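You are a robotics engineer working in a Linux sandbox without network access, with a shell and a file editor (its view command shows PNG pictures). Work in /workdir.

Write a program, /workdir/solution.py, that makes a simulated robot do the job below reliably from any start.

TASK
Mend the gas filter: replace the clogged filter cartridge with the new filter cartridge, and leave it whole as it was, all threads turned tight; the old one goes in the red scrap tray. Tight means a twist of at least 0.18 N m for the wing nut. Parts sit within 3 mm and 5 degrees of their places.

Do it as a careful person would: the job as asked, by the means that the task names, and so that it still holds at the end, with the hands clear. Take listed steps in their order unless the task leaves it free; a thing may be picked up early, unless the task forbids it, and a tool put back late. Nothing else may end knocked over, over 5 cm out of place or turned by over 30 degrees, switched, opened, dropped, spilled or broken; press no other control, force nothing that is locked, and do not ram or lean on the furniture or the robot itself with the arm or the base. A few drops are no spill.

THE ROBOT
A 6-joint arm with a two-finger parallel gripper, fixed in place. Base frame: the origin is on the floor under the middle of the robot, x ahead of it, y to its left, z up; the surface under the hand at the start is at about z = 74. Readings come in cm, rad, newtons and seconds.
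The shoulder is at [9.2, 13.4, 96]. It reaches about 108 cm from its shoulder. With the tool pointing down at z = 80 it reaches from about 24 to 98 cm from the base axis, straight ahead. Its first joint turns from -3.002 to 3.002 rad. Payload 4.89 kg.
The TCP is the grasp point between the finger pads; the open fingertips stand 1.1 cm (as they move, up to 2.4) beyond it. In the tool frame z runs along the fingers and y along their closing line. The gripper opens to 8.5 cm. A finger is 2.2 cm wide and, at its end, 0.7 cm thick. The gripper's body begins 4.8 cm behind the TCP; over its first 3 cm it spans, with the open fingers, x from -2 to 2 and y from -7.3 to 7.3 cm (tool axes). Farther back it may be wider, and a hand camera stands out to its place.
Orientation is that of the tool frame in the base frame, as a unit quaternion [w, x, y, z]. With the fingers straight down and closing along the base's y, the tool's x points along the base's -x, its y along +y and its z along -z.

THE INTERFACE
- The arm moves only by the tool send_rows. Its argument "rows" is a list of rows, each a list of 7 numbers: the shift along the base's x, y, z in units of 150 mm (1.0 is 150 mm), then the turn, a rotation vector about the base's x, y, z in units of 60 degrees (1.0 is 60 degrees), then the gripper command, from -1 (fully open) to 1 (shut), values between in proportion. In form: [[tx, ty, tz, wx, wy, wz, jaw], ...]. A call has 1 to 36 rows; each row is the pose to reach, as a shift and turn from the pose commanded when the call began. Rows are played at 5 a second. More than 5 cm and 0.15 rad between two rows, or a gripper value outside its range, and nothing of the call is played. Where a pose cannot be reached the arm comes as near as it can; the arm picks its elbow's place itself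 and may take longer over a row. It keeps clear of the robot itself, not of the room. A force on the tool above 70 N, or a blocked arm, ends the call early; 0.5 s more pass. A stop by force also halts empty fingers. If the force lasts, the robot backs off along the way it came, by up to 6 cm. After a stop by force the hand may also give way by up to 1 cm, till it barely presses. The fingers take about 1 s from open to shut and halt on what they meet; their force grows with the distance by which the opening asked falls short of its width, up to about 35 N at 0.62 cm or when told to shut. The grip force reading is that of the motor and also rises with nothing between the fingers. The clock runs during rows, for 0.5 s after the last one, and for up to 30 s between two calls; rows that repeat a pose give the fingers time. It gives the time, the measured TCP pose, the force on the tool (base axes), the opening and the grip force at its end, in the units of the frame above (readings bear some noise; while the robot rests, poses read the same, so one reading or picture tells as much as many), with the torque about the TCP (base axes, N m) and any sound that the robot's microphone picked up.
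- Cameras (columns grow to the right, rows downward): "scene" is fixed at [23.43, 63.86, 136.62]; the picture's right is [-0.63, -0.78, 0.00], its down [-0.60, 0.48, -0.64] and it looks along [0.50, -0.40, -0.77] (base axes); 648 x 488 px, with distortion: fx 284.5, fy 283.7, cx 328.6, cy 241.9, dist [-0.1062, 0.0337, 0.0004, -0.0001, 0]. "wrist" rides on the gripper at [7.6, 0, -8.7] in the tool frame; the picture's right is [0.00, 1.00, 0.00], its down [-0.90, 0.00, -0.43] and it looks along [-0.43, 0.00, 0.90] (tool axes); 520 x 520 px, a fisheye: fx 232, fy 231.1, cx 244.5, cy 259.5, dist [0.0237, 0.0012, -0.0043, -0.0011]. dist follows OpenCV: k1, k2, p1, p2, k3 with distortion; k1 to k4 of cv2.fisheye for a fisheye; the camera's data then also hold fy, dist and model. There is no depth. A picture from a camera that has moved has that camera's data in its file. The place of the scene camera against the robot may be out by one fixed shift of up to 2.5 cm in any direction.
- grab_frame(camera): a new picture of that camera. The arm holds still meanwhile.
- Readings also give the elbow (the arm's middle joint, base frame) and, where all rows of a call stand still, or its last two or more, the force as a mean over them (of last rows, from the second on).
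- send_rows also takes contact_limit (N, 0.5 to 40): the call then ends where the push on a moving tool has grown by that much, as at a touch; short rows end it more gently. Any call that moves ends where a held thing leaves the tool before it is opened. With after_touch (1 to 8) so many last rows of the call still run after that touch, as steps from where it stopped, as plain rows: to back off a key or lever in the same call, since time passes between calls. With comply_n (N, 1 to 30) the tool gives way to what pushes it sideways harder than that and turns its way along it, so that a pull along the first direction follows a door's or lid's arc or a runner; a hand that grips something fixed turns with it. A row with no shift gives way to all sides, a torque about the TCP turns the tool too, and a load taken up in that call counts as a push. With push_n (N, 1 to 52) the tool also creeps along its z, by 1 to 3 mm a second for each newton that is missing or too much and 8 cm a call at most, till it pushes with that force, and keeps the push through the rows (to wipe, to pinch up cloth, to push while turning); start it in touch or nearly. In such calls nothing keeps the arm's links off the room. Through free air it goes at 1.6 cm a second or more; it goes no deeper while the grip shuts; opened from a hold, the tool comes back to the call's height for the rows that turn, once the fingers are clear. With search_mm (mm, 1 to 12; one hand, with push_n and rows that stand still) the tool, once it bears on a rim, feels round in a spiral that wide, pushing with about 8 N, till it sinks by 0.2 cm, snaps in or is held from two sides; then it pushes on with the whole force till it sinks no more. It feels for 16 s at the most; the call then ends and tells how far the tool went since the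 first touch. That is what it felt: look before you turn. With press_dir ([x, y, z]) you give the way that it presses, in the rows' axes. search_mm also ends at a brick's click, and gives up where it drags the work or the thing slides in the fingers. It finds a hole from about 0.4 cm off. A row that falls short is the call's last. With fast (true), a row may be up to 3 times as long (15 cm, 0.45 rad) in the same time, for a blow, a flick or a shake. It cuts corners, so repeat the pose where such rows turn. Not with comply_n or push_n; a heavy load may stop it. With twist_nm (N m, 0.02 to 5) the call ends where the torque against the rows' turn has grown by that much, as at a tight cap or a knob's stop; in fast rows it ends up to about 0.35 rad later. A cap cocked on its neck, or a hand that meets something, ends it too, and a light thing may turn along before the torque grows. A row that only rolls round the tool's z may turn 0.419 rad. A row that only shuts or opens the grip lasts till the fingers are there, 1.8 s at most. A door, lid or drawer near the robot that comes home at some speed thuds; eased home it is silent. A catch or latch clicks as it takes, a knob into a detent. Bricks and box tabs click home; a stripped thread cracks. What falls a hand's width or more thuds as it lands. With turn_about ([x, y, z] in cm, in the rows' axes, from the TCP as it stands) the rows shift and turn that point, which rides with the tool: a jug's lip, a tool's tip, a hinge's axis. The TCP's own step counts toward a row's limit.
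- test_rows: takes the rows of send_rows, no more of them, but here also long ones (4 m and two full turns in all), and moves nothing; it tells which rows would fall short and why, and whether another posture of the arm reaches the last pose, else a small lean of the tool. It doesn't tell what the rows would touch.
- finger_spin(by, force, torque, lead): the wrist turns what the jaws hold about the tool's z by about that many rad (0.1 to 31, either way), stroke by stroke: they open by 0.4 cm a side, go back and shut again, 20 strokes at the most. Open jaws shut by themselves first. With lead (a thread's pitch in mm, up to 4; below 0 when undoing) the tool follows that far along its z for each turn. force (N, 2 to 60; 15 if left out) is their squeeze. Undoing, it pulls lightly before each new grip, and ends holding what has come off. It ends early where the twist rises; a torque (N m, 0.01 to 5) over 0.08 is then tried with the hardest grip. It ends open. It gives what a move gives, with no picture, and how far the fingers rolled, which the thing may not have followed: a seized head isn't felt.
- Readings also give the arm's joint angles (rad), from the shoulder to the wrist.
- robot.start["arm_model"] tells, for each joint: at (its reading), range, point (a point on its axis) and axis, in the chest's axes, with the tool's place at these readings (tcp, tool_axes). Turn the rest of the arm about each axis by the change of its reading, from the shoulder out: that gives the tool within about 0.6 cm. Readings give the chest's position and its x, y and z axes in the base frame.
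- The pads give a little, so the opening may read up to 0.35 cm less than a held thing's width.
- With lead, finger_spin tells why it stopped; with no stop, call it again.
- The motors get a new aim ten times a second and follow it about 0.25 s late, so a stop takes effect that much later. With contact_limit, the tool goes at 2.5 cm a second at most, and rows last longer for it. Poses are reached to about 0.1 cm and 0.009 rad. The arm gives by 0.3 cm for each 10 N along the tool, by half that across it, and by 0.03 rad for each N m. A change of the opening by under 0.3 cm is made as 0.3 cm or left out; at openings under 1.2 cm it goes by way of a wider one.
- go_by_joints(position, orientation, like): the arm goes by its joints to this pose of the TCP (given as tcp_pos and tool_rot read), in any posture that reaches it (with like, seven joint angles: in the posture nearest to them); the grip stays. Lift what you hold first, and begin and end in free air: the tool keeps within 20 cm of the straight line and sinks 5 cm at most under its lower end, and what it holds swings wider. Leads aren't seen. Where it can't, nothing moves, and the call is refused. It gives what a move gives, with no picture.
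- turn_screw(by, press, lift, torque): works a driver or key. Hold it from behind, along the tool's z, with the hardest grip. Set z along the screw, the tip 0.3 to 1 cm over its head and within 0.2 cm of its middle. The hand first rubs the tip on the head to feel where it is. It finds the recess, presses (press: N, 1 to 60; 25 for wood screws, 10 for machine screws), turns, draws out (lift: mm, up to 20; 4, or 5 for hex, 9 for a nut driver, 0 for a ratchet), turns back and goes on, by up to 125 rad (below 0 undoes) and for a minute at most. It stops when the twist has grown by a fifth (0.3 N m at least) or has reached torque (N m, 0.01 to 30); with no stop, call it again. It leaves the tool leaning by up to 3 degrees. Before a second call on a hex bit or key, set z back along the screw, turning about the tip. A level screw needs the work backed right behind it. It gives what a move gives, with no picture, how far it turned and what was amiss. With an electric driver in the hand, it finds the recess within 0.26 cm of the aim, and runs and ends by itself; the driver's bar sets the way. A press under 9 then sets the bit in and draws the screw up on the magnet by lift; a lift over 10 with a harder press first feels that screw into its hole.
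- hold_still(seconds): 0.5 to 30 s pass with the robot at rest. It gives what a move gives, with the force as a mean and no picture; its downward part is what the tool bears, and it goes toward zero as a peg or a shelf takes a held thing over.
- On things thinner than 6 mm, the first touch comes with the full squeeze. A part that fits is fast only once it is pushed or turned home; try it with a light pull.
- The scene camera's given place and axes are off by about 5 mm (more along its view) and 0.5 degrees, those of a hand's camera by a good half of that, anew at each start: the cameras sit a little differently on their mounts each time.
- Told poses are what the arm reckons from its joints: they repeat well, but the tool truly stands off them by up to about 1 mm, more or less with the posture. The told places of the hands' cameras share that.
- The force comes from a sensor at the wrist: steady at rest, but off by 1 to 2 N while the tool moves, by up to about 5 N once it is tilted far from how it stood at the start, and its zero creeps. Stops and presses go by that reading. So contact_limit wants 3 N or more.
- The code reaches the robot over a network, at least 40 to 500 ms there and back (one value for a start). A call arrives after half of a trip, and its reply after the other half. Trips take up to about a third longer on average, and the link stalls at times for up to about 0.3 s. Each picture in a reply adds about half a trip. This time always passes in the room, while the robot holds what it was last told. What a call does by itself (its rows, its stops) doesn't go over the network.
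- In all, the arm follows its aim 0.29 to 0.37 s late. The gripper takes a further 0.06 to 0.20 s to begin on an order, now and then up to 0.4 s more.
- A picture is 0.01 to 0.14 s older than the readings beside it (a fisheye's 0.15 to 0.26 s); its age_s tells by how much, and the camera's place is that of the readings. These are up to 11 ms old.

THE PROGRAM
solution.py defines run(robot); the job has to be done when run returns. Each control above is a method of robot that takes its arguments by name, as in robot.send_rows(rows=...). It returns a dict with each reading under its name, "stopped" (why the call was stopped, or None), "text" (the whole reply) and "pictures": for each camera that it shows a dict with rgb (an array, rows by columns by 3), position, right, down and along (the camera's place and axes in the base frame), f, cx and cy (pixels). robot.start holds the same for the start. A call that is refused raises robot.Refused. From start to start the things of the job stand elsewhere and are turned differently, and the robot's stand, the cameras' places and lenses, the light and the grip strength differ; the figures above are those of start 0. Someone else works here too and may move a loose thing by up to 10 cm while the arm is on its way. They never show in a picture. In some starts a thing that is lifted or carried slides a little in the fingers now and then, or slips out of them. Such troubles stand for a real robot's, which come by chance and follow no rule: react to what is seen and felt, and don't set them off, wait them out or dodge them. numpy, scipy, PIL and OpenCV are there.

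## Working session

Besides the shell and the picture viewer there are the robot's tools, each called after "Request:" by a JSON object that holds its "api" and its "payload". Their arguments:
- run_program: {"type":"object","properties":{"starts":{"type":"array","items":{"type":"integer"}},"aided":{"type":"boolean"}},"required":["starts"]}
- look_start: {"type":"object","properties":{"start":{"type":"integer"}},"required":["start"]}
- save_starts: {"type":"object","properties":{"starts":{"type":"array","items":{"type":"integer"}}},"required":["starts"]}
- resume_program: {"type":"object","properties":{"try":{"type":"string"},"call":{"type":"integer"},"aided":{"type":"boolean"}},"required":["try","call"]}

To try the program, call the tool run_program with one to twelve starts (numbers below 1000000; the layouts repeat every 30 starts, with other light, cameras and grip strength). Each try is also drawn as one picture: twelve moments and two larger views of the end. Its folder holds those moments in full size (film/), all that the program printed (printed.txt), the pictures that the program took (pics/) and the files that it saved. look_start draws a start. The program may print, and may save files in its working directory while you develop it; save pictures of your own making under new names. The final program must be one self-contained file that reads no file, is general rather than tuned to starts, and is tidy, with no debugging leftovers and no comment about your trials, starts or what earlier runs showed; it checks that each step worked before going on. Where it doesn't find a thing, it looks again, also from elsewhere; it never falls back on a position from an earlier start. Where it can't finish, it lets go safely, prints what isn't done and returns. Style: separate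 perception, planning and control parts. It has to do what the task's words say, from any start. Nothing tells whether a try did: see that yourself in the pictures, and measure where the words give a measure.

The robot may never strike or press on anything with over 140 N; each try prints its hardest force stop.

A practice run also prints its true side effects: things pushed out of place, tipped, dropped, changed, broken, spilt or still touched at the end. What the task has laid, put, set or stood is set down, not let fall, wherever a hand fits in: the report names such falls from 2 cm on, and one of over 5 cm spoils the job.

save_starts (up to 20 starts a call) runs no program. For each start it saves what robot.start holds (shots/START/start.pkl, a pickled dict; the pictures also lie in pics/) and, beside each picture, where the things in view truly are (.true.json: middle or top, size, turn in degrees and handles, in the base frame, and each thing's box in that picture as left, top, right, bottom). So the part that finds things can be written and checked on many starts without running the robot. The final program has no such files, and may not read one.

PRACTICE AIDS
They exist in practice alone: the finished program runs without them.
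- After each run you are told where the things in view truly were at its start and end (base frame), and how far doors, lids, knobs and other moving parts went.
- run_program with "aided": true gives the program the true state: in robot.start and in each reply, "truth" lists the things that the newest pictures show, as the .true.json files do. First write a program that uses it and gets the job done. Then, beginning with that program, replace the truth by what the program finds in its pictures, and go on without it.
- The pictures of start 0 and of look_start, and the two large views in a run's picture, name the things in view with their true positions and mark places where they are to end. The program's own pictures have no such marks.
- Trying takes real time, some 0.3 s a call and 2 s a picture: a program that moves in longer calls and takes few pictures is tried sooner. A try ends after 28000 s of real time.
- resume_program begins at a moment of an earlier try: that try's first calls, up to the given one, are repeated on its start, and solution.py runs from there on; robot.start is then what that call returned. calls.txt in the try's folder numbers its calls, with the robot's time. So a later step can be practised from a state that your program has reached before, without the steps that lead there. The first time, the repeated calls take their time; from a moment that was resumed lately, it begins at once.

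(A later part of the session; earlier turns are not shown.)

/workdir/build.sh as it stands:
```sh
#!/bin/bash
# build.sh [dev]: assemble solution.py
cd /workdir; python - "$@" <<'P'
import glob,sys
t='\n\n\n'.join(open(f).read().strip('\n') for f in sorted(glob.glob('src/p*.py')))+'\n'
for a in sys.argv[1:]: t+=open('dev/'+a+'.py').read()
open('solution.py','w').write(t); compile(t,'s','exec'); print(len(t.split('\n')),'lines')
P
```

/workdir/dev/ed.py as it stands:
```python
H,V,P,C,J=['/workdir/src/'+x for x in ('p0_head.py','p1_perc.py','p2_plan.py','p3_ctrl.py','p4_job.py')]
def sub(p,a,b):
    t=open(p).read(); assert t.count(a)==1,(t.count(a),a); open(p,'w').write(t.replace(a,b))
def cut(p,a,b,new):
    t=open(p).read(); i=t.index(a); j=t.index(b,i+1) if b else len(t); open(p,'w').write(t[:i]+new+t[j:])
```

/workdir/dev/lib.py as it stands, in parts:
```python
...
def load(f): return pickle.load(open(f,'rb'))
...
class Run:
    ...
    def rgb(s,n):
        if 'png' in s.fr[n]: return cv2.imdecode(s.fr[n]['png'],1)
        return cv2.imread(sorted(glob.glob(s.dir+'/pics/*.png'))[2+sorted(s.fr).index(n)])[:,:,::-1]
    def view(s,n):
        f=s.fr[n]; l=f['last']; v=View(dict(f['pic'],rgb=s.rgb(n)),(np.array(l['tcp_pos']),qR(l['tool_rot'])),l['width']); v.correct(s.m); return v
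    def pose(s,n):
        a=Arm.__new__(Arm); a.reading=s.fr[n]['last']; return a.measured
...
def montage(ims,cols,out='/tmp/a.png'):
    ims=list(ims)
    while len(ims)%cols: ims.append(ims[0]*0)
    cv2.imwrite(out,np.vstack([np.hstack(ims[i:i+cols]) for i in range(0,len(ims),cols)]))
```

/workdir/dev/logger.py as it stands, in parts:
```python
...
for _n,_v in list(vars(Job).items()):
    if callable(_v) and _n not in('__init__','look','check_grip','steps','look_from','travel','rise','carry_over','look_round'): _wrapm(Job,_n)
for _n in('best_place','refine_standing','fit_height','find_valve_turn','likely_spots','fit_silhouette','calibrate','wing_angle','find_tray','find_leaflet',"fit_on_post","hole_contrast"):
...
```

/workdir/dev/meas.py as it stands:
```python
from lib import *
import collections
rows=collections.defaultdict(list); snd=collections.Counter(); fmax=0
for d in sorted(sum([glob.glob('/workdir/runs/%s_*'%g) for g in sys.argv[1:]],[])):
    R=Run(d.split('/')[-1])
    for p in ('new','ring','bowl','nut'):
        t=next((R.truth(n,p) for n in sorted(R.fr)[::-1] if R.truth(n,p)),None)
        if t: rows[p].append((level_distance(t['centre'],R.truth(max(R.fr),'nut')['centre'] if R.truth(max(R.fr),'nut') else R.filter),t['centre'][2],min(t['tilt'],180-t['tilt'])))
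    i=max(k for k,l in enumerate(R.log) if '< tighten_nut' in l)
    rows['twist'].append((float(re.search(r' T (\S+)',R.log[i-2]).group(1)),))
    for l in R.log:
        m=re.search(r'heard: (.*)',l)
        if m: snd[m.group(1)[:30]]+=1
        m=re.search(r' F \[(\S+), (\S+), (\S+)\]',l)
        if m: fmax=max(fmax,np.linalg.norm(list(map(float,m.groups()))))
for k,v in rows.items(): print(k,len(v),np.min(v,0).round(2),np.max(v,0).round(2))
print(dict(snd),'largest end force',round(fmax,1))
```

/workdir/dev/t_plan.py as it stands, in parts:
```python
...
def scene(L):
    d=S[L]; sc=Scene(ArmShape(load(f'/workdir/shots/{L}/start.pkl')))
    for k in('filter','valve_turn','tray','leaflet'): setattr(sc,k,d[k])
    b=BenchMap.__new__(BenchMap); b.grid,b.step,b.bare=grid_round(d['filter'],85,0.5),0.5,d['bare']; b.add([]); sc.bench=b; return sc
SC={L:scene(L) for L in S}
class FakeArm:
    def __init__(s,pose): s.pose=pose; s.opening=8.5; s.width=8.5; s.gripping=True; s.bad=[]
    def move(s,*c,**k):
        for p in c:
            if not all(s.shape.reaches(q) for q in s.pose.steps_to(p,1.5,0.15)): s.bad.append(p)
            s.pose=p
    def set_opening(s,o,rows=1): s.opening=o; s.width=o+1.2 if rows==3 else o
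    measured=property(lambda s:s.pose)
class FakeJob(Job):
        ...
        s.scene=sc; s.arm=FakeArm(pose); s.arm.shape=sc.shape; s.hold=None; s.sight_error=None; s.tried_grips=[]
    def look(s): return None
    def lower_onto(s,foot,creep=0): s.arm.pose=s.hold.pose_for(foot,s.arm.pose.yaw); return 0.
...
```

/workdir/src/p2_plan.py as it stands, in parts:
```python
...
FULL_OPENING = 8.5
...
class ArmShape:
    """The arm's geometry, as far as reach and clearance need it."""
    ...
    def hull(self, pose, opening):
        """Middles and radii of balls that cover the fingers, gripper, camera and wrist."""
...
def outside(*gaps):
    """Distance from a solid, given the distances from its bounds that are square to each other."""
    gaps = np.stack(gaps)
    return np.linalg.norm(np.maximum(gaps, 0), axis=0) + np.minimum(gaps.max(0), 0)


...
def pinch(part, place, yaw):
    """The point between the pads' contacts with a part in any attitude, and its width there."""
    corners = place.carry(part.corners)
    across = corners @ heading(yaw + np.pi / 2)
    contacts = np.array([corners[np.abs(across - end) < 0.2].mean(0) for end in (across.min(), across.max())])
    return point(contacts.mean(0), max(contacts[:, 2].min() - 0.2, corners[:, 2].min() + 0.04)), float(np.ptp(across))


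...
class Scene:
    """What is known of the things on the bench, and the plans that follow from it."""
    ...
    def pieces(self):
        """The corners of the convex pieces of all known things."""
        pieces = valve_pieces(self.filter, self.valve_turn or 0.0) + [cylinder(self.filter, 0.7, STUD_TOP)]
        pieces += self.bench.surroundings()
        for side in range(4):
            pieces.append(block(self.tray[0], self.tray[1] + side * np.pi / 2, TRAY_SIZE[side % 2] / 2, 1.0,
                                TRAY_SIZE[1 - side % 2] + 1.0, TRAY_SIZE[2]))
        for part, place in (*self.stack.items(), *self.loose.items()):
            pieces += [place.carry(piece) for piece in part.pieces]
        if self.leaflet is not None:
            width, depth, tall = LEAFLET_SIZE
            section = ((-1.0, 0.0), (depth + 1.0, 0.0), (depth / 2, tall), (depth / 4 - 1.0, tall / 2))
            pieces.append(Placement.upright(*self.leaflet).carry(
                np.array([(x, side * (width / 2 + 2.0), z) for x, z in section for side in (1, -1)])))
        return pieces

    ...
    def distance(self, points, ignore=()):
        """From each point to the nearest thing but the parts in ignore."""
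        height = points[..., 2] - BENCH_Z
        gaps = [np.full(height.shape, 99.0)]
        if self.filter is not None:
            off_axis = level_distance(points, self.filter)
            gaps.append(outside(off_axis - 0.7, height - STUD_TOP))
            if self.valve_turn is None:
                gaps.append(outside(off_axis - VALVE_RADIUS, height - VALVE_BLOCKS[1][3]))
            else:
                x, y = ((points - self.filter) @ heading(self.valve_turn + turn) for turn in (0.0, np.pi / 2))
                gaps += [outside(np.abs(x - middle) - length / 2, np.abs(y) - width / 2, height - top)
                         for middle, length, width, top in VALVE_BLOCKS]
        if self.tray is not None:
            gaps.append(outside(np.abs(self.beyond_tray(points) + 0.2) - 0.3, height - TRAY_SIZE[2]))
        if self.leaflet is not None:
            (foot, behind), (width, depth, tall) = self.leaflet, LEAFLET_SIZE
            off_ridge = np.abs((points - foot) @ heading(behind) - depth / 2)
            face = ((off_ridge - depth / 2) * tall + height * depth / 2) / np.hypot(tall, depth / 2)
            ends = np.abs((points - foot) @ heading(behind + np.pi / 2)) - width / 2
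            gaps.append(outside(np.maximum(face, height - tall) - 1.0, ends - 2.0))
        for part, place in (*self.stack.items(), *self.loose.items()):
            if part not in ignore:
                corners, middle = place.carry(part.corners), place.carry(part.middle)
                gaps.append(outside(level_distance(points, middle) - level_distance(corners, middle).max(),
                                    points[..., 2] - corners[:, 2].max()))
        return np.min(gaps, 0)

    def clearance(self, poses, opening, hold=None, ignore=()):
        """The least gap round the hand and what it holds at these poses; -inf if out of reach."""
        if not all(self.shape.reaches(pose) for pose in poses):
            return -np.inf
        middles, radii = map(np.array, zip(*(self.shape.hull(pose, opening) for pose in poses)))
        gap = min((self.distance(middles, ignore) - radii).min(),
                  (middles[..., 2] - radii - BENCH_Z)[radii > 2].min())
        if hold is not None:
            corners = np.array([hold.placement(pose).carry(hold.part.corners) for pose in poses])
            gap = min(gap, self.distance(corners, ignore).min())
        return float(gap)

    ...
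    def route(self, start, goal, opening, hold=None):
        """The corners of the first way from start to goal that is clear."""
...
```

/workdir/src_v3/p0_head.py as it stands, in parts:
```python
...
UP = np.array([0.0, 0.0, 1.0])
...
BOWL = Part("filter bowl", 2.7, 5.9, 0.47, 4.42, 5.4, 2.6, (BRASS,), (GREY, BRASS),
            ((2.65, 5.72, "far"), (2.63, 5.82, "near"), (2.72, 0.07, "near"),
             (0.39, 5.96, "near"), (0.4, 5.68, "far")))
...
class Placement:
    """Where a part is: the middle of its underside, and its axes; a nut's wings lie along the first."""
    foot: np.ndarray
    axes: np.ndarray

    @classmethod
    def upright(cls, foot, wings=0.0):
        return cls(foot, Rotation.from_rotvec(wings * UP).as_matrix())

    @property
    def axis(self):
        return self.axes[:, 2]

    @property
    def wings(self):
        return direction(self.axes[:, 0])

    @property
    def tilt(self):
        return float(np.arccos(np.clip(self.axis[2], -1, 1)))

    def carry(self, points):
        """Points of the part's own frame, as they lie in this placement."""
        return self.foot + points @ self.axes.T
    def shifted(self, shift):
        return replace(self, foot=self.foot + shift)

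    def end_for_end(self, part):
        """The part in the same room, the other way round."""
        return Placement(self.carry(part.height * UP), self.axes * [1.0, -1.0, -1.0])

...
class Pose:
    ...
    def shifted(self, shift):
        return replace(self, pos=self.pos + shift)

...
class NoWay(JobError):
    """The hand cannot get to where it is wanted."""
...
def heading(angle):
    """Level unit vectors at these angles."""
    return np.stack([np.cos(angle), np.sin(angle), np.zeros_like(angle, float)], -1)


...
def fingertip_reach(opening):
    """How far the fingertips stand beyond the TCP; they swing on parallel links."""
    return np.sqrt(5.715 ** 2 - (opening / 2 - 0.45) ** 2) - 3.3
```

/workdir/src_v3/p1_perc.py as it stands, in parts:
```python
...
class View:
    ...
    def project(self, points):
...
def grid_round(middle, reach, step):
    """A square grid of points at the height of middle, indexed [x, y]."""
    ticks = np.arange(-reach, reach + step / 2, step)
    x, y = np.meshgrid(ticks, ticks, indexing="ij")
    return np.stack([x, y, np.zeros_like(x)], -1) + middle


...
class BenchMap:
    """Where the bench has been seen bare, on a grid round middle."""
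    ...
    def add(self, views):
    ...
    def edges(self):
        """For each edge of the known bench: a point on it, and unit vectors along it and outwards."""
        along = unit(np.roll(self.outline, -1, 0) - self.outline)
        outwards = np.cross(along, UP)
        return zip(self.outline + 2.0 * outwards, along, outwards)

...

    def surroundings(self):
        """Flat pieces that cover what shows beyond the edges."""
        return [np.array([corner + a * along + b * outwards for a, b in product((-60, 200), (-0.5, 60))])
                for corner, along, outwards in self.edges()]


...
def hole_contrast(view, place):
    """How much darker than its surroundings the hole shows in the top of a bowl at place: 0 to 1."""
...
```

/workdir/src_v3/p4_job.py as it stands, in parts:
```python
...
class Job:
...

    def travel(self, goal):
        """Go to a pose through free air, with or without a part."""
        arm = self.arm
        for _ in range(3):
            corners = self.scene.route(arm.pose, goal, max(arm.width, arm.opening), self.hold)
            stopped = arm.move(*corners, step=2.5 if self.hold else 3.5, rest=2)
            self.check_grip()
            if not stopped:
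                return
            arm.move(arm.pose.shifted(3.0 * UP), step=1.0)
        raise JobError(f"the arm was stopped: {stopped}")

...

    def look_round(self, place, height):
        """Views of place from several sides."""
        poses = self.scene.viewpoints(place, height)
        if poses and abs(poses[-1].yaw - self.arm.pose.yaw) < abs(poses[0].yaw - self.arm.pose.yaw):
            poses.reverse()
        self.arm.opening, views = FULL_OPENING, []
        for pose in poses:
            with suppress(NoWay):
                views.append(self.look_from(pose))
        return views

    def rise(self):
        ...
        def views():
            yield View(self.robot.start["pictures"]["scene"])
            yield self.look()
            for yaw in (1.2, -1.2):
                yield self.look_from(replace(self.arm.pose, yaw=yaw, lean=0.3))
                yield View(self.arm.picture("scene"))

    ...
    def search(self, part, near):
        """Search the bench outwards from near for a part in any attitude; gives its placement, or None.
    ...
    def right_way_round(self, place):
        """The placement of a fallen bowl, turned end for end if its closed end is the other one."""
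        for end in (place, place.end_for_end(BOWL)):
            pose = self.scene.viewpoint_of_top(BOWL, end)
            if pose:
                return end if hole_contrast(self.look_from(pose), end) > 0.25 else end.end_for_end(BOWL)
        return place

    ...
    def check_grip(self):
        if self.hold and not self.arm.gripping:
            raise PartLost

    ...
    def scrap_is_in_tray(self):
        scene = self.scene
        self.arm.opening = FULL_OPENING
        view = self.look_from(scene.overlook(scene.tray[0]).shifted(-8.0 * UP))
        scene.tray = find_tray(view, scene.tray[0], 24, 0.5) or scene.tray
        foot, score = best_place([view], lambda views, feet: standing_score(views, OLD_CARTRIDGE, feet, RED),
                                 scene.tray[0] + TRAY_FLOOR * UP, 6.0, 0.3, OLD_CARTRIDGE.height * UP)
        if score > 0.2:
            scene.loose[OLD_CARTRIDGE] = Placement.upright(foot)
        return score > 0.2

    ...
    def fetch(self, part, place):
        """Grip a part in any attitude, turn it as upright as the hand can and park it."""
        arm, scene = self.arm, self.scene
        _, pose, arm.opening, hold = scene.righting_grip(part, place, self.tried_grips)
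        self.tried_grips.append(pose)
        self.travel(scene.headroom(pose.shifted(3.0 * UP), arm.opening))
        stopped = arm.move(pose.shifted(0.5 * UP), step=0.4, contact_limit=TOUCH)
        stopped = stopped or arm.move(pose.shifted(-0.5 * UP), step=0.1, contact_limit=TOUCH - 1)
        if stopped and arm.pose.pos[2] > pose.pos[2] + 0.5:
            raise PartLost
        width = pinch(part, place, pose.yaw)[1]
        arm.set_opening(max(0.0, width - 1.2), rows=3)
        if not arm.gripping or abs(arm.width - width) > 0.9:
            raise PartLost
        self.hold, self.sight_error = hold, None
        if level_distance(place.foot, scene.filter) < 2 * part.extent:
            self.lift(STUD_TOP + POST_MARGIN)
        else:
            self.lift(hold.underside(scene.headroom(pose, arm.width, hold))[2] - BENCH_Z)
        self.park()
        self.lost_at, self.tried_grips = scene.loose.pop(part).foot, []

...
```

View /tmp/a.png

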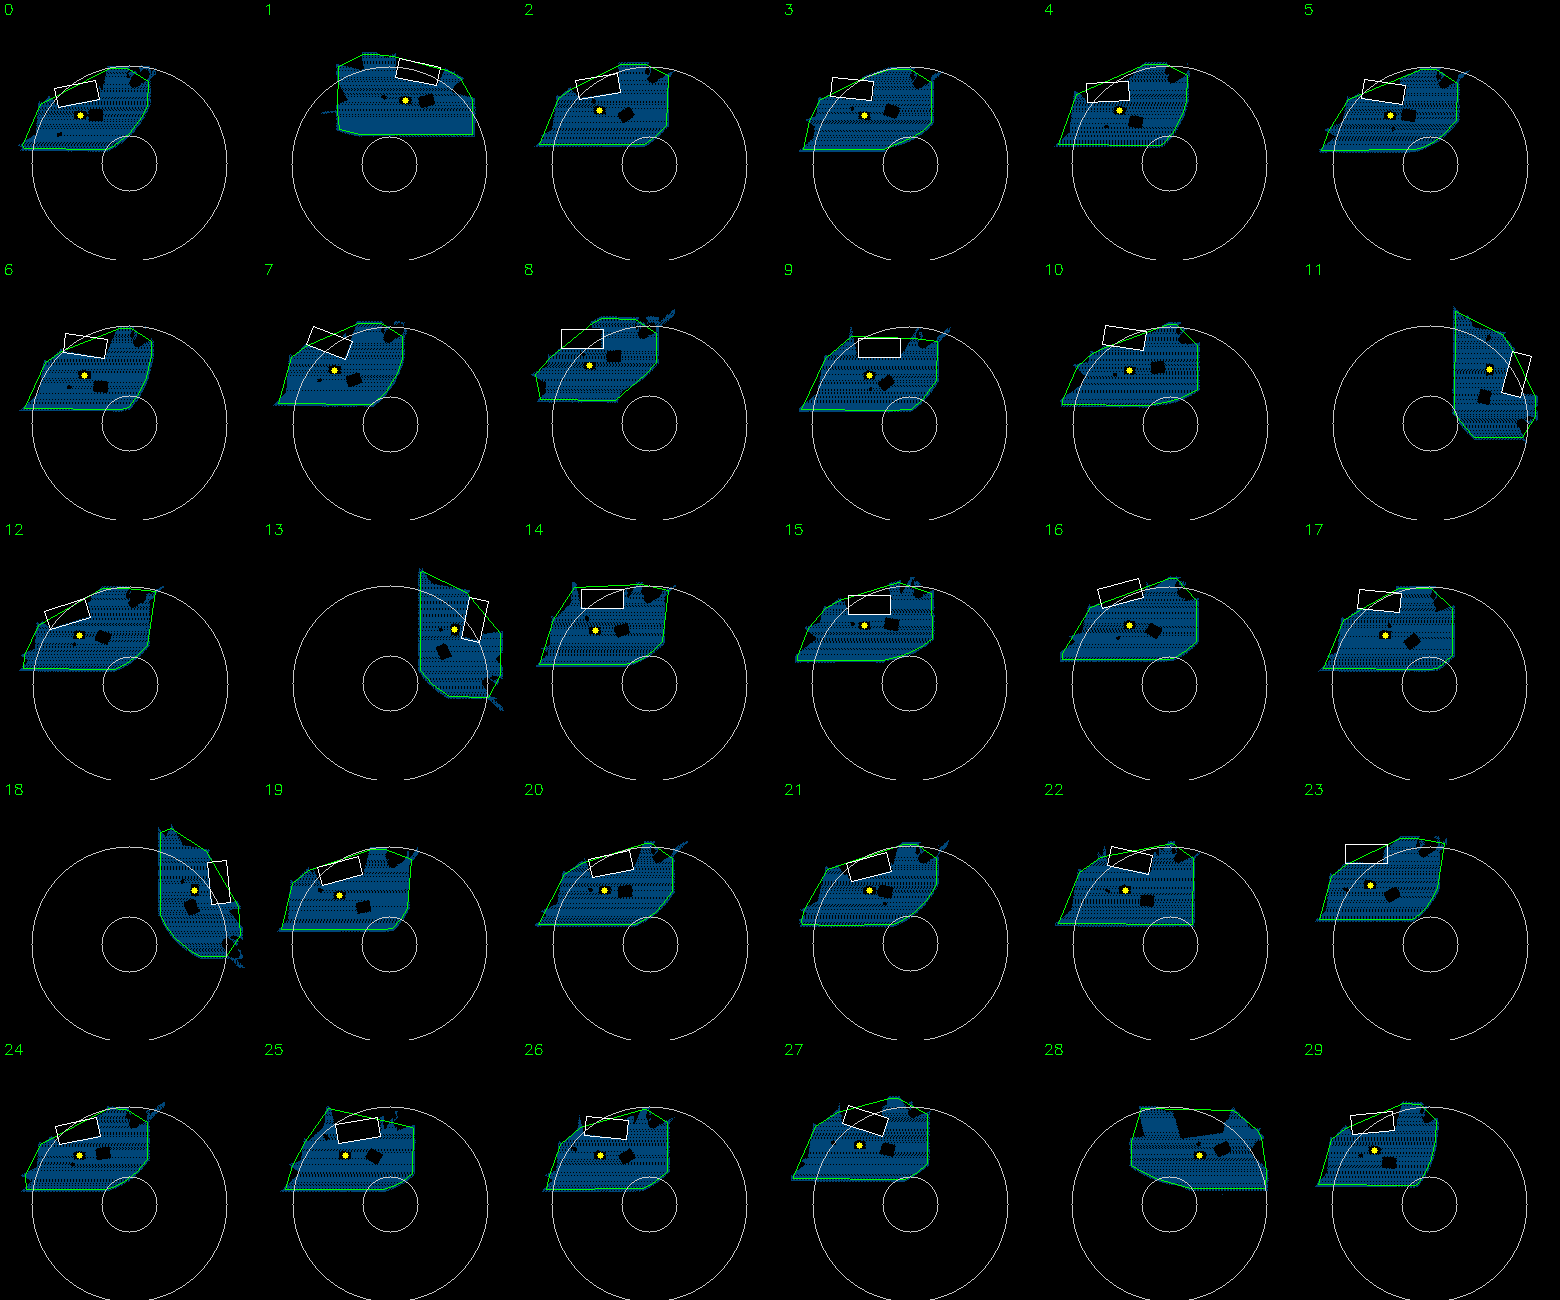

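```bash
cd /workdir; cat > dev/t20.py <<'P'
from lib import *
R=Run('038_start9'); ims=[]
for n in (592,626,622,600):
    v=R.view(n); im=R.rgb(n)[:,:,::-1].copy(); im=cv2.resize(im,None,fx=1.3,fy=1.3)
    def draw(pts,col):
        for q in v.project(pts): cv2.circle(im,tuple(int(round(x)) for x in (q+.5)*1.3),1,col,-1)
    for x,col in ((100,(0,0,255)),(110,(0,255,0)),(120,(255,0,255)),(130,(255,255,0))):
        draw(np.linspace([x,-80,0],[x,80,0],40),col); draw(np.linspace([x,-30,74],[x,30,74],40),col) if x==100 else 0
    for y,col in ((-30,(0,0,255)),(-50,(0,255,0)),(-70,(255,0,255)),(-90,(255,255,0))):
        draw(np.linspace([0,y,0],[130,y,0],40),col); draw(np.linspace([20,y,74],[100,y,74],40),col) if y==-30 else 0
    ims.append(im)
montage(ims,2)
P
dev/py dev/t20.py
```

```text
(no output)
```

View /tmp/a.png

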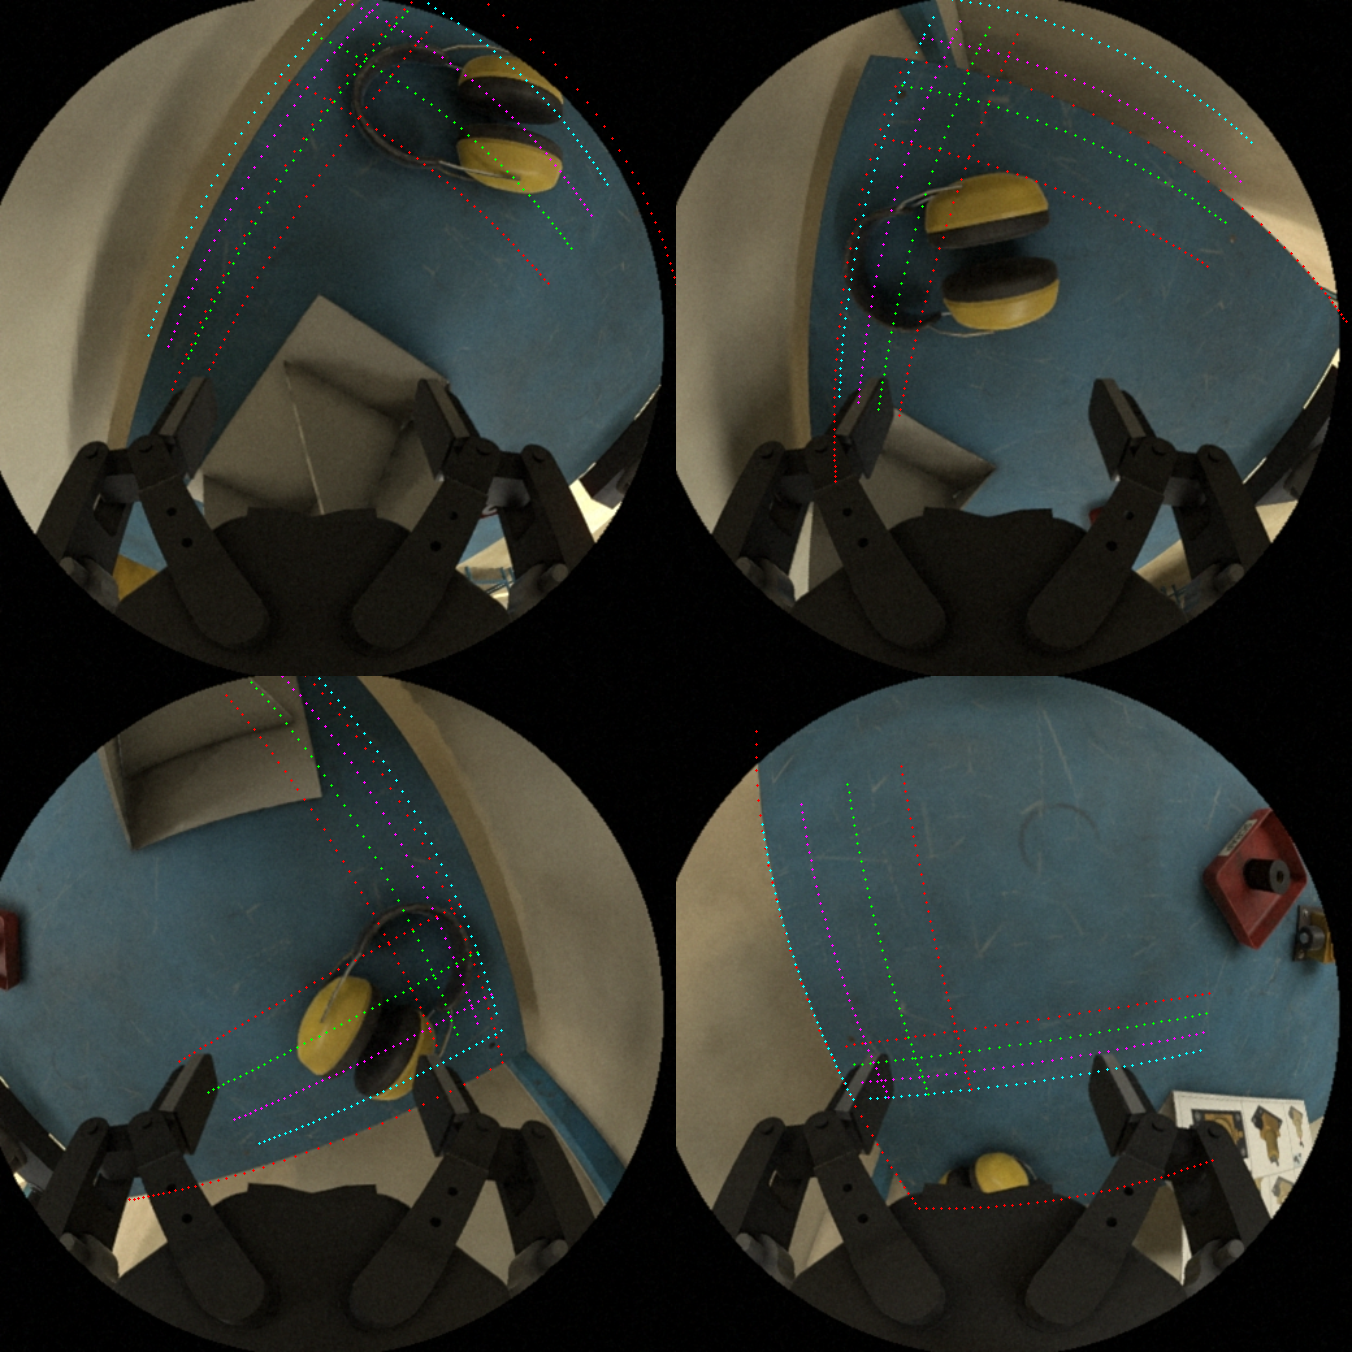

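```bash
cd /workdir; cat > dev/t21.py <<'P'
from lib import *
R=Run('038_start9')
obs=[(626,(238/1.3,15/1.3)),(626,(268/1.3,62/1.3)),(622,(520/1.3,384/1.3)),(622,(603/1.3,530/1.3))]
def res(x): return np.concatenate([R.view(n).project(np.array([x[0],x[1],x[2+i]]))-p for i,(n,p) in enumerate(obs)])
V={n:R.view(n) for n in(622,626)}; R.view=lambda n:V[n]
r=least_squares(res,[115,-50,70,40,40,90]); print(r.x.round(1),r.fun.round(1))
P
dev/py dev/t21.py
```

```text
[103.9 -39.4  67.7  50.9  67.5  95.7] [ 2.5 -1.2 -3.6  1.5 -6.7  5.7  5.1 -3.1]
```

```bash
cd /workdir; cat > dev/e12.py <<'P'
from ed import *
sub(P,'''            section = ((-1.0, 0.0), (depth + 1.0, 0.0), (depth / 2, tall), (depth / 4 - 1.0, tall / 2))
''','''            section = ((-1.0, 0.0), (depth + 1.0, 0.0), (depth, tall), (depth / 2, tall), (depth / 4 - 1.0, tall / 2))
''')
sub(P,'''            off_ridge = np.abs((points - foot) @ heading(behind) - depth / 2)
            face = ((off_ridge - depth / 2) * tall + height * depth / 2) / np.hypot(tall, depth / 2)
            ends = np.abs((points - foot) @ heading(behind + np.pi / 2)) - width / 2
            gaps.append(outside(np.maximum(face, height - tall) - 1.0, ends - 2.0))
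''','''            back, side = ((points - foot) @ heading(behind + turn) for turn in (0.0, np.pi / 2))
            face = (height * depth / 2 - back * tall) / np.hypot(tall, depth / 2)
            section = np.maximum.reduce([face, height - tall, back - depth])
            gaps.append(outside(section - 1.0, np.abs(side) - width / 2 - 4.0))
''')
sub(P,'''        if hold is not None:
            corners = np.array([hold''','''        if self.bench is not None:
            gap = min(gap, (self.bench.within_walls(middles, self.shape.base) - radii).min())
        if hold is not None:
            corners = np.array([hold''')
sub(V,'''    def surroundings(self):
''','''    def within_walls(self, points, base):
        """How far the points are from where walls may stand: just past the edges that face away from base."""
        return np.min([(corner - points) @ outwards + 3.0 for corner, _, outwards in self.edges()
                       if (corner - base) @ outwards > 0], 0)

    def surroundings(self):
''')
sub(J,'''        width = pinch(part, place, pose.yaw)[1]
        arm.set_opening''','''        width = pinch(part, place, pose.yaw)[1]
        if stopped:     # the fingertips stretch out as they close
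            stretch = fingertip_reach(width) - fingertip_reach(arm.opening)
            arm.move(arm.pose.shifted((stretch * np.cos(pose.lean) + 0.04) * UP), rest=1)
        arm.set_opening''')
P
dev/py dev/e12.py; cat > dev/t22.py <<'P'
from lib import *
S=load('/workdir/dev/scenes.pkl'); done=set()
for d in sorted(glob.glob('/workdir/runs/02[234]_*')):
    R=Run(d.split('/')[-1]); L=R.start%30
    if L in done: continue
    done.add(L); D=S[L]; sc=Scene(ArmShape(load(f'/workdir/shots/{L}/start.pkl')))
    b=BenchMap.__new__(BenchMap); b.grid,b.step,b.bare=grid_round(D['filter'],85,0.5),0.5,D['bare']; b.add([]); sc.leaflet=D['leaflet']
    w=[];l=[]
    for n,f in R.fr.items():
        if n>7:
            m,r=sc.shape.hull(R.pose(n),f['last']['width']); w.append((b.within_walls(m,sc.shape.base)-r).min()); l.append((sc.distance(m)-r).min())
    print(L,'%.1f %.1f'%(min(w),min(l)),end=' | ')
P
dev/py dev/t22.py;  (timeout 500 dev/py -u dev/t_plan.py 5 200 any > /tmp/p1.txt 2>&1 &) ; timeout 500 dev/py -u dev/t_plan.py 2 200 near 2>&1 | tail -5; sleep 30; grep -v " r1[0-9][0-9] " /tmp/p1.txt
```

```text
0 21.6 8.4 | 1 32.6 11.4 | 2 21.0 3.1 | 3 21.6 6.2 | 4 25.7 6.1 | 5 24.2 8.9 | 6 24.1 9.4 | 7 26.6 9.5 | 8 19.8 3.9 | 9 28.5 5.8 | 10 23.7 17.4 | 11 13.7 13.4 | 12 22.3 10.1 | 13 27.8 4.7 | 14 24.3 5.5 | 15 24.5 5.3 | 16 22.3 13.1 | 17 18.7 4.1 | 18 27.1 12.6 | 19 22.0 2.5 | 20 25.9 8.0 | 21 27.0 9.9 | 22 28.9 9.4 | 23 21.9 14.2 | 24 21.5 11.0 | 25 14.2 0.2 | 26 16.5 9.8 | 27 23.6 8.5 | 28 -3.4 92.5 | 29 25.7 10.4 | 43 9 wing nut [20.7  8. ] r17 inl2 gap25 t74 3 fetch: the X cannot be reached 0.1s
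196 9 new filter cartridge [22.5  3. ] r17 inl4 gap27 t0 3 fetch: the X cannot be reached 0.9s
Counter({'ok': 198, 'fetch: the X cannot be reached': 2}) 0.7 2.5
Counter({'ok': 184, 'fetch: the X cannot be reached': 15, 'bad': 1}) 0.9 2.4
```

```bash
cd /workdir; cat > dev/e13.py <<'P'
from ed import *
cut(J,'    def travel(self, goal):','    def look_round(','''    def travel(self, goal, tries=3):
        """Go to a pose through free air, with or without a part."""
        arm = self.arm
        for _ in range(tries):
            corners = self.scene.route(arm.pose, goal, max(arm.width, arm.opening), self.hold)
            stopped = arm.move(*corners, step=2.5 if self.hold else 3.5, rest=2)
            self.check_grip()
            if not stopped and not arm.pressed:
                return
            arm.move(arm.pose.shifted(3.0 * UP), step=1.0)
        raise NoWay("the arm was stopped on its way")

    def look_from(self, pose):
        self.travel(pose)
        return self.look()

    def try_view(self, pose):
        """The view from pose; None if the hand does not get there at once."""
        try:
            self.travel(pose, tries=1)
        except NoWay:
            return None
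        return self.look()

''')
sub(J,'''        self.arm.opening, views = FULL_OPENING, []
        for pose in poses:
            with suppress(NoWay):
                views.append(self.look_from(pose))
        return views
''','''        self.arm.opening = FULL_OPENING
        return [view for view in map(self.try_view, poses) if view]
''')
sub(J,'''            if pose:
                return end if hole_contrast(self.look_from(pose), end) > 0.25 else end.end_for_end(BOWL)
''','''            view = pose and self.try_view(pose)
            if view:
                return end if hole_contrast(view, end) > 0.25 else end.end_for_end(BOWL)
''')
sub(C,'''    @property
    def twist(self):''','''    @property
    def pressed(self):
        """Whether the hand at rest bears on something."""
        return np.linalg.norm(self.reading["force"]) > 15.0

    @property
    def twist(self):''')
P
dev/py dev/e13.py; sed -i "s/'look_from','travel'/'look_from','try_view','travel'/" dev/logger.py; sed -i 's/    def look(s): return None/    def look(s): return 1/; s/class FakeArm:/class FakeArm:\n    pressed=False/' dev/t_plan.py
cat > dev/t23.py <<'P'
from lib import *
m=[]
for d in sorted(glob.glob('/workdir/runs/02[2345]_*')+glob.glob('/workdir/runs/03[4578]_*')):
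    for l in open(d+'/log.txt'):
        w=l.split()
        if len(w)>4 and w[2]=='.' and w[3].isdigit() and int(w[3])>3 and w[4].startswith('[') and 'STOP' not in l:
            F=eval(re.search(r'F (\[.*?\])',l)[1]); m.append((np.linalg.norm(F),d[14:],w[0],w[3]))
m.sort(reverse=True); print(len(m)); print([(round(a,1),*b) for a,*b in m[:14]])
P
dev/py dev/t23.py; timeout 500 dev/py -u dev/t_plan.py 2 30 near 2>&1 | tail -5; ./build.sh logger nearby
```

```text
6781
[(np.float64(54.7), '038_start9', '593', '31'), (np.float64(32.0), '038_start9', '595', '18'), (np.float64(21.2), '022_start67', '236', '5'), (np.float64(18.0), '023_start72', '229', '5'), (np.float64(14.2), '035_start235', '229', '5'), (np.float64(13.0), '034_start88', '235', '5'), (np.float64(12.3), '022_start71', '231', '5'), (np.float64(12.2), '023_start74', '227', '5'), (np.float64(11.5), '024_start85', '229', '5'), (np.float64(11.5), '034_start4', '74', '5'), (np.float64(11.3), '024_start88', '72', '5'), (np.float64(11.2), '025_start28', '88', '5'), (np.float64(11.2), '035_start238', '24', '5'), (np.float64(11.1), '035_start238', '69', '5')]
Counter({'ok': 30}) 0.6 2.3
2154 lines
```

Request:
{"api": "run_program", "payload": {"starts": [9,25,10,3,17,6], "aided": true}}

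```text
start 9: the program ran to its end; ended at 885 s after 465 calls; force stops 0; side effects: none; picture: runs/039_start9/film.png
truly, at the start (base frame, cm): new filter cartridge middle [41.0, 39.6, 76.2], turned -108.0 degrees; filter bowl middle [54.5, 40.0, 81.3], turned -90.0 degrees; wing nut middle [54.5, 40.0, 85.4], turned -90.0 degrees; scrap top [47.2, 23.7, 74.4], turned -50.0 degrees
truly, at the end (base frame, cm): filter bowl middle [54.4, 40.0, 81.3], turned -148.0 degrees; wing nut middle [54.5, 40.0, 85.4], turned -107.0 degrees; clogged filter cartridge middle [47.0, 23.5, 76.6], turned -91.0 degrees; scrap top [47.3, 23.7, 74.4], turned -50.0 degrees; red scrap tray middle [47.3, 23.7, 75.5], turned -50.0 degrees; filter leaflet middle [81.7, 31.1, 87.3], turned -92.0 degrees
The filter is mended.

start 25: the program ran to its end; ended at 1494 s after 655 calls; force stops 0; side effects: none; picture: runs/039_start25/film.png
truly, at the start (base frame, cm): new filter cartridge middle [71.7, 63.1, 76.2], turned -56.0 degrees; filter bowl middle [54.5, 45.0, 81.3], turned -90.0 degrees; wing nut middle [54.5, 45.0, 85.4], turned -90.0 degrees; scrap top [53.3, 16.8, 74.4], turned -120.0 degrees
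truly, at the end (base frame, cm): filter bowl middle [54.5, 45.0, 81.3], turned -100.0 degrees; wing nut middle [54.5, 45.0, 85.4], turned 76.0 degrees; clogged filter cartridge middle [53.5, 16.6, 76.6], turned -135.0 degrees; scrap top [53.3, 16.8, 74.4], turned -120.0 degrees; red scrap tray middle [53.3, 16.8, 75.5], turned -120.0 degrees; filter leaflet middle [79.1, 32.2, 87.3], turned -81.0 degrees
The filter is mended.

start 10: the program ran to its end; ended at 1174 s after 496 calls; force stops 0; side effects: none; picture: runs/039_start10/film.png
truly, at the start (base frame, cm): new filter cartridge middle [55.4, 53.8, 76.2], turned -69.0 degrees; filter bowl middle [59.5, 40.0, 81.3], turned -90.0 degrees; wing nut middle [59.5, 40.0, 85.4], turned -90.0 degrees; scrap top [62.3, 12.5, 74.4], turned -87.0 degrees
truly, at the end (base frame, cm): filter bowl middle [59.5, 40.0, 81.3], turned -148.0 degrees; wing nut middle [59.5, 40.0, 85.4], turned -104.0 degrees; clogged filter cartridge middle [62.4, 12.5, 76.6], turned -108.0 degrees; scrap top [62.3, 12.5, 74.4], turned -87.0 degrees; red scrap tray middle [62.3, 12.5, 75.5], turned -87.0 degrees; ear defenders middle [95.0, -12.0, 78.1], turned -60.0 degrees
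The filter is mended.

start 3: the program ran to its end; ended at 997 s after 455 calls; force stops 0; side effects: none; picture: runs/039_start3/film.png
truly, at the start (base frame, cm): new filter cartridge middle [61.2, 56.8, 76.2], turned 87.0 degrees; filter bowl middle [54.5, 45.0, 81.3], turned -90.0 degrees; wing nut middle [54.5, 45.0, 85.4], turned -90.0 degrees; scrap top [58.8, 18.6, 74.4], turned -107.0 degrees; red scrap tray middle [58.8, 18.6, 75.5], turned -107.0 degrees
truly, at the end (base frame, cm): filter bowl middle [54.5, 45.1, 81.3], turned -75.0 degrees; wing nut middle [54.5, 45.0, 85.4], turned 82.0 degrees; clogged filter cartridge middle [58.5, 18.0, 76.6], turned -120.0 degrees; scrap top [58.8, 18.6, 74.4], turned -107.0 degrees; red scrap tray middle [58.8, 18.6, 75.5], turned -107.0 degrees; ear defenders middle [90.0, -7.0, 78.1], turned -60.0 degrees
The filter is mended.

start 17: the program ran to its end; ended at 910 s after 483 calls; force stops 0; side effects: none; picture: runs/039_start17/film.png
truly, at the start (base frame, cm): new filter cartridge middle [63.3, 40.8, 76.2], turned -59.0 degrees; filter bowl middle [54.5, 45.0, 81.3], turned -90.0 degrees; wing nut middle [54.5, 45.0, 85.4], turned -90.0 degrees; scrap top [47.9, 18.4, 74.4], turned -51.0 degrees
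truly, at the end (base frame, cm): filter bowl middle [54.5, 44.9, 81.3], turned -4.0 degrees; wing nut middle [54.5, 45.0, 85.4], turned -103.0 degrees; clogged filter cartridge middle [48.1, 18.0, 76.6], turned -90.0 degrees; scrap top [47.9, 18.4, 74.4], turned -51.0 degrees; red scrap tray middle [47.9, 18.4, 75.5], turned -51.0 degrees
The filter is mended.

start 6: the program ran to its end; ended at 842 s after 442 calls; force stops 0; side effects: none; picture: runs/039_start6/film.png
truly, at the start (base frame, cm): new filter cartridge middle [42.4, 59.6, 76.2], turned 84.0 degrees; filter bowl middle [54.5, 45.0, 81.3], turned -90.0 degrees; wing nut middle [54.5, 45.0, 85.4], turned -90.0 degrees; scrap top [42.8, 29.1, 74.4], turned -94.0 degrees; red scrap tray middle [42.8, 29.1, 75.5], turned -94.0 degrees
truly, at the end (base frame, cm): filter bowl middle [54.5, 45.0, 81.3], turned 7.0 degrees; wing nut middle [54.5, 45.0, 85.4], turned 83.0 degrees; clogged filter cartridge middle [43.0, 29.0, 76.6], turned -106.0 degrees; scrap top [42.8, 29.1, 74.4], turned -94.0 degrees; red scrap tray middle [42.8, 29.1, 75.5], turned -94.0 degrees
The filter is mended.
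```

```bash
cd /workdir; for s in 25 10; do echo == $s; grep "NEARBY\|left the tool\|> transfer\|> fetch\|< search\|! [a-z_]* \(PartLost\|NoWay\)\|SHORT\|heard" runs/039_start$s/log.txt | grep -v "! recover\|! transfer" | sed 's/  */ /g' | cut -c1-130; done; dev/py dev/meas.py 039 035 037
```

```text
== 25
 19 37.0 > transfer nut _p2
 114 229.3 NEARBY [30.40 18.10 74.00] 30.400370063537377
 115 231.9 . 17 [46.16, 35.63, 87.34] y85 F [-0.2, -0.5, -0.9] T 0.01 w 0.58 g 0.1 STOP stopped in row 6: the held thing left the 
 130 264.4 < search Pl([52.63 35.97 75.18] w-154 t103 h115)
 130 264.4 > fetch nut Pl([52.63 35.97 75.18] w-154 t103 h115)
 135 280.9 . 3 [51.95, 36.69, 77.06] y25 F [1.06, -0.73, 3.37] T 0.01 w 1.31 g 3.5 STOP stopped in row 3: the held thing left the 
 135 280.9 ! fetch PartLost 
 156 328.1 < search Pl([52.32 36.09 74.99] w-154 t91 h117)
 156 328.1 > fetch nut Pl([52.32 36.09 74.99] w-154 t91 h117)
 161 344.7 ! fetch PartLost 
 182 391.9 < search Pl([51.88 36.13 74.87] w-151 t82 h117)
 182 391.9 > fetch nut Pl([51.88 36.13 74.87] w-151 t82 h117)
 187 408.2 . 3 [51.53, 37.1, 77.36] y26 F [0.61, -2.25, 1.17] T -0.01 w 1.28 g 2.2 STOP stopped in row 3: the held thing left the 
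 187 408.2 ! fetch PartLost 
 208 455.3 < search Pl([51.47 36.25 75.01] w-156 t84 h112)
 208 455.3 > fetch nut Pl([51.47 36.25 75.01] w-156 t84 h112)
 213 472.2 . 3 [50.99, 37.0, 77.18] y22 F [0.87, -2.97, 1.92] T -0.03 w 1.15 g 34.8 STOP stopped in row 3: the held thing left the
 213 472.2 ! fetch PartLost 
 234 519.8 < search Pl([50.50 36.47 75.34] w-168 t104 h105)
 234 519.8 > fetch nut Pl([50.50 36.47 75.34] w-168 t104 h105)
 240 537.7 . 15 contact [48.81, 37.21, 77.94] y200 F [1.6, -0.3, 2.7] T 0.08 w 1.09 g 0.7 STOP stopped in row 3: the held thing le
 240 537.7 ! lift PartLost 
 240 537.7 ! fetch PartLost 
 261 584.0 < search Pl([49.98 36.90 74.94] w-166 t88 h105)
 261 584.0 > fetch nut Pl([49.98 36.90 74.94] w-166 t88 h105)
 285 648.9 < search Pl([36.06 44.49 75.03] w172 t89 h82)
 285 648.9 > fetch nut Pl([36.06 44.49 75.03] w172 t89 h82)
 309 709.5 < search Pl([42.41 44.96 74.26] w148)
 327 748.9 > transfer bowl _p2
 333 765.5 NEARBY [26.40 11.10 74.00] 23.242687021943354
 352 813.5 < search Pl([26.15 10.84 76.88] w94 t92 h5)
 355 823.3 > fetch bowl Pl([26.15 10.84 76.88] w94 t92 h5)
 362 851.5 . 12 contact [52.36, 59.61, 82.67] y10 F [0.7, 0.0, 3.2] T 0.05 w 4.19 g 0.0 STOP stopped in row 6: the held thing left
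 362 851.5 ! lower_onto PartLost 
 362 851.5 ! stand_on PartLost 
 362 851.5 ! park PartLost 
 362 851.5 ! fetch PartLost 
 377 882.8 < search Pl([52.94 57.14 76.75] w100 t89 h10)
 379 888.1 > fetch bowl Pl([52.94 57.14 76.75] w100 t89 h10)
 402 950.2 < search Pl([50.71 59.25 74.00] w11)
 421 987.3 > transfer ring _p2
 427 999.4 NEARBY [29.40 15.60 74.00] 28.14271664214416
 446 1045.6 < search Pl([28.99 15.35 74.00] w-9)
 463 1083.1 > transfer clogged put_in_tray
 479 1118.5 > transfer new put_on_post
 499 1165.7 > transfer ring put_on_post
 525 1215.4 > transfer bowl put_on_post
 546 1260.8 > transfer nut fit_nut
== 10
 19 38.4 > transfer nut _p2
 107 229.4 NEARBY [36.05 7.95 74.00] 31.096064059620385
 126 278.7 < search Pl([35.09 7.73 74.00] w-6)
 143 321.8 > transfer bowl _p2
 149 338.1 NEARBY [31.55 0.45 74.00] 25.564138945014534
 168 388.7 < search Pl([30.17 1.05 76.89] w67 t91 h-23)
 171 399.0 > fetch bowl Pl([30.17 1.05 76.89] w67 t91 h-23)
 194 466.3 < search Pl([47.06 30.26 74.00] w0)
 213 507.8 > transfer ring _p2
 219 519.7 NEARBY [31.55 11.95 74.00] 28.21976612234792
 238 569.3 < search Pl([31.15 11.49 74.00] w23)
 255 612.9 > transfer clogged put_in_tray
 271 651.2 > transfer new put_on_post
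 282 676.2 . 14 [57.16, 47.76, 93.44] y43 F [-0.2, 0.3, -1.6] T 0.04 w 2.74 g 0.0 STOP stopped in row 7: the held thing left the t
 282 676.2 ! align_over_post PartLost 
 282 676.2 ! put_on_post PartLost 
 303 725.6 < search Pl([54.14 54.98 75.86] w-128 t87 h142)
 303 725.6 > fetch new Pl([54.14 54.98 75.86] w-128 t87 h142)
 308 743.6 NEARBY [33.05 15.45 74.00] 31.164967511614993
 311 755.4 ! fetch PartLost 
 327 792.2 < search Pl([34.75 15.85 74.00] w0)
 346 838.1 > transfer ring put_on_post
 364 874.7 > transfer bowl put_on_post
 383 916.5 > transfer nut fit_nutTraceback (most recent call last):
  File "/workdir/dev/meas.py", line 9, in <module>
    i=max(k for k,l in enumerate(R.log) if '< tighten_nut' in l)
ValueError: max() iterable argument is empty
```

```bash
cd /workdir; cat dev/meas.py; dev/py dev/meas.py 039 037
```

```text
from lib import *
import collections
rows=collections.defaultdict(list); snd=collections.Counter(); fmax=0
for d in sorted(sum([glob.glob('/workdir/runs/%s_*'%g) for g in sys.argv[1:]],[])):
    R=Run(d.split('/')[-1])
    for p in ('new','ring','bowl','nut'):
        t=next((R.truth(n,p) for n in sorted(R.fr)[::-1] if R.truth(n,p)),None)
        if t: rows[p].append((level_distance(t['centre'],R.truth(max(R.fr),'nut')['centre'] if R.truth(max(R.fr),'nut') else R.filter),t['centre'][2],min(t['tilt'],180-t['tilt'])))
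    i=max(k for k,l in enumerate(R.log) if '< tighten_nut' in l)
    rows['twist'].append((float(re.search(r' T (\S+)',R.log[i-2]).group(1)),))
    for l in R.log:
        m=re.search(r'heard: (.*)',l)
        if m: snd[m.group(1)[:30]]+=1
        m=re.search(r' F \[(\S+), (\S+), (\S+)\]',l)
        if m: fmax=max(fmax,np.linalg.norm(list(map(float,m.groups()))))
for k,v in rows.items(): print(k,len(v),np.min(v,0).round(2),np.max(v,0).round(2))
print(dict(snd),'largest end force',round(fmax,1))
new 7 [ 0.  80.6  0. ] [ 0.1 80.6  0. ]
ring 7 [ 0.  83.3  0. ] [ 0.1 83.3  0. ]
bowl 7 [ 0.  81.3  0. ] [ 0.1 81.3  0. ]
nut 7 [ 0.  85.4  0. ] [ 0.  85.4  0. ]
twist 7 [0.35] [0.43]
{'thud': 4} largest end force 11.8
```

```bash
cd /workdir; cat > dev/cfg.py <<'P'

_DROPS=[1,1,1,1,1,1,1,1]; _P=0.35; _UPTO=11; _NEAR=0
P
./build.sh logger cfg inject
```

```text
2170 lines
```

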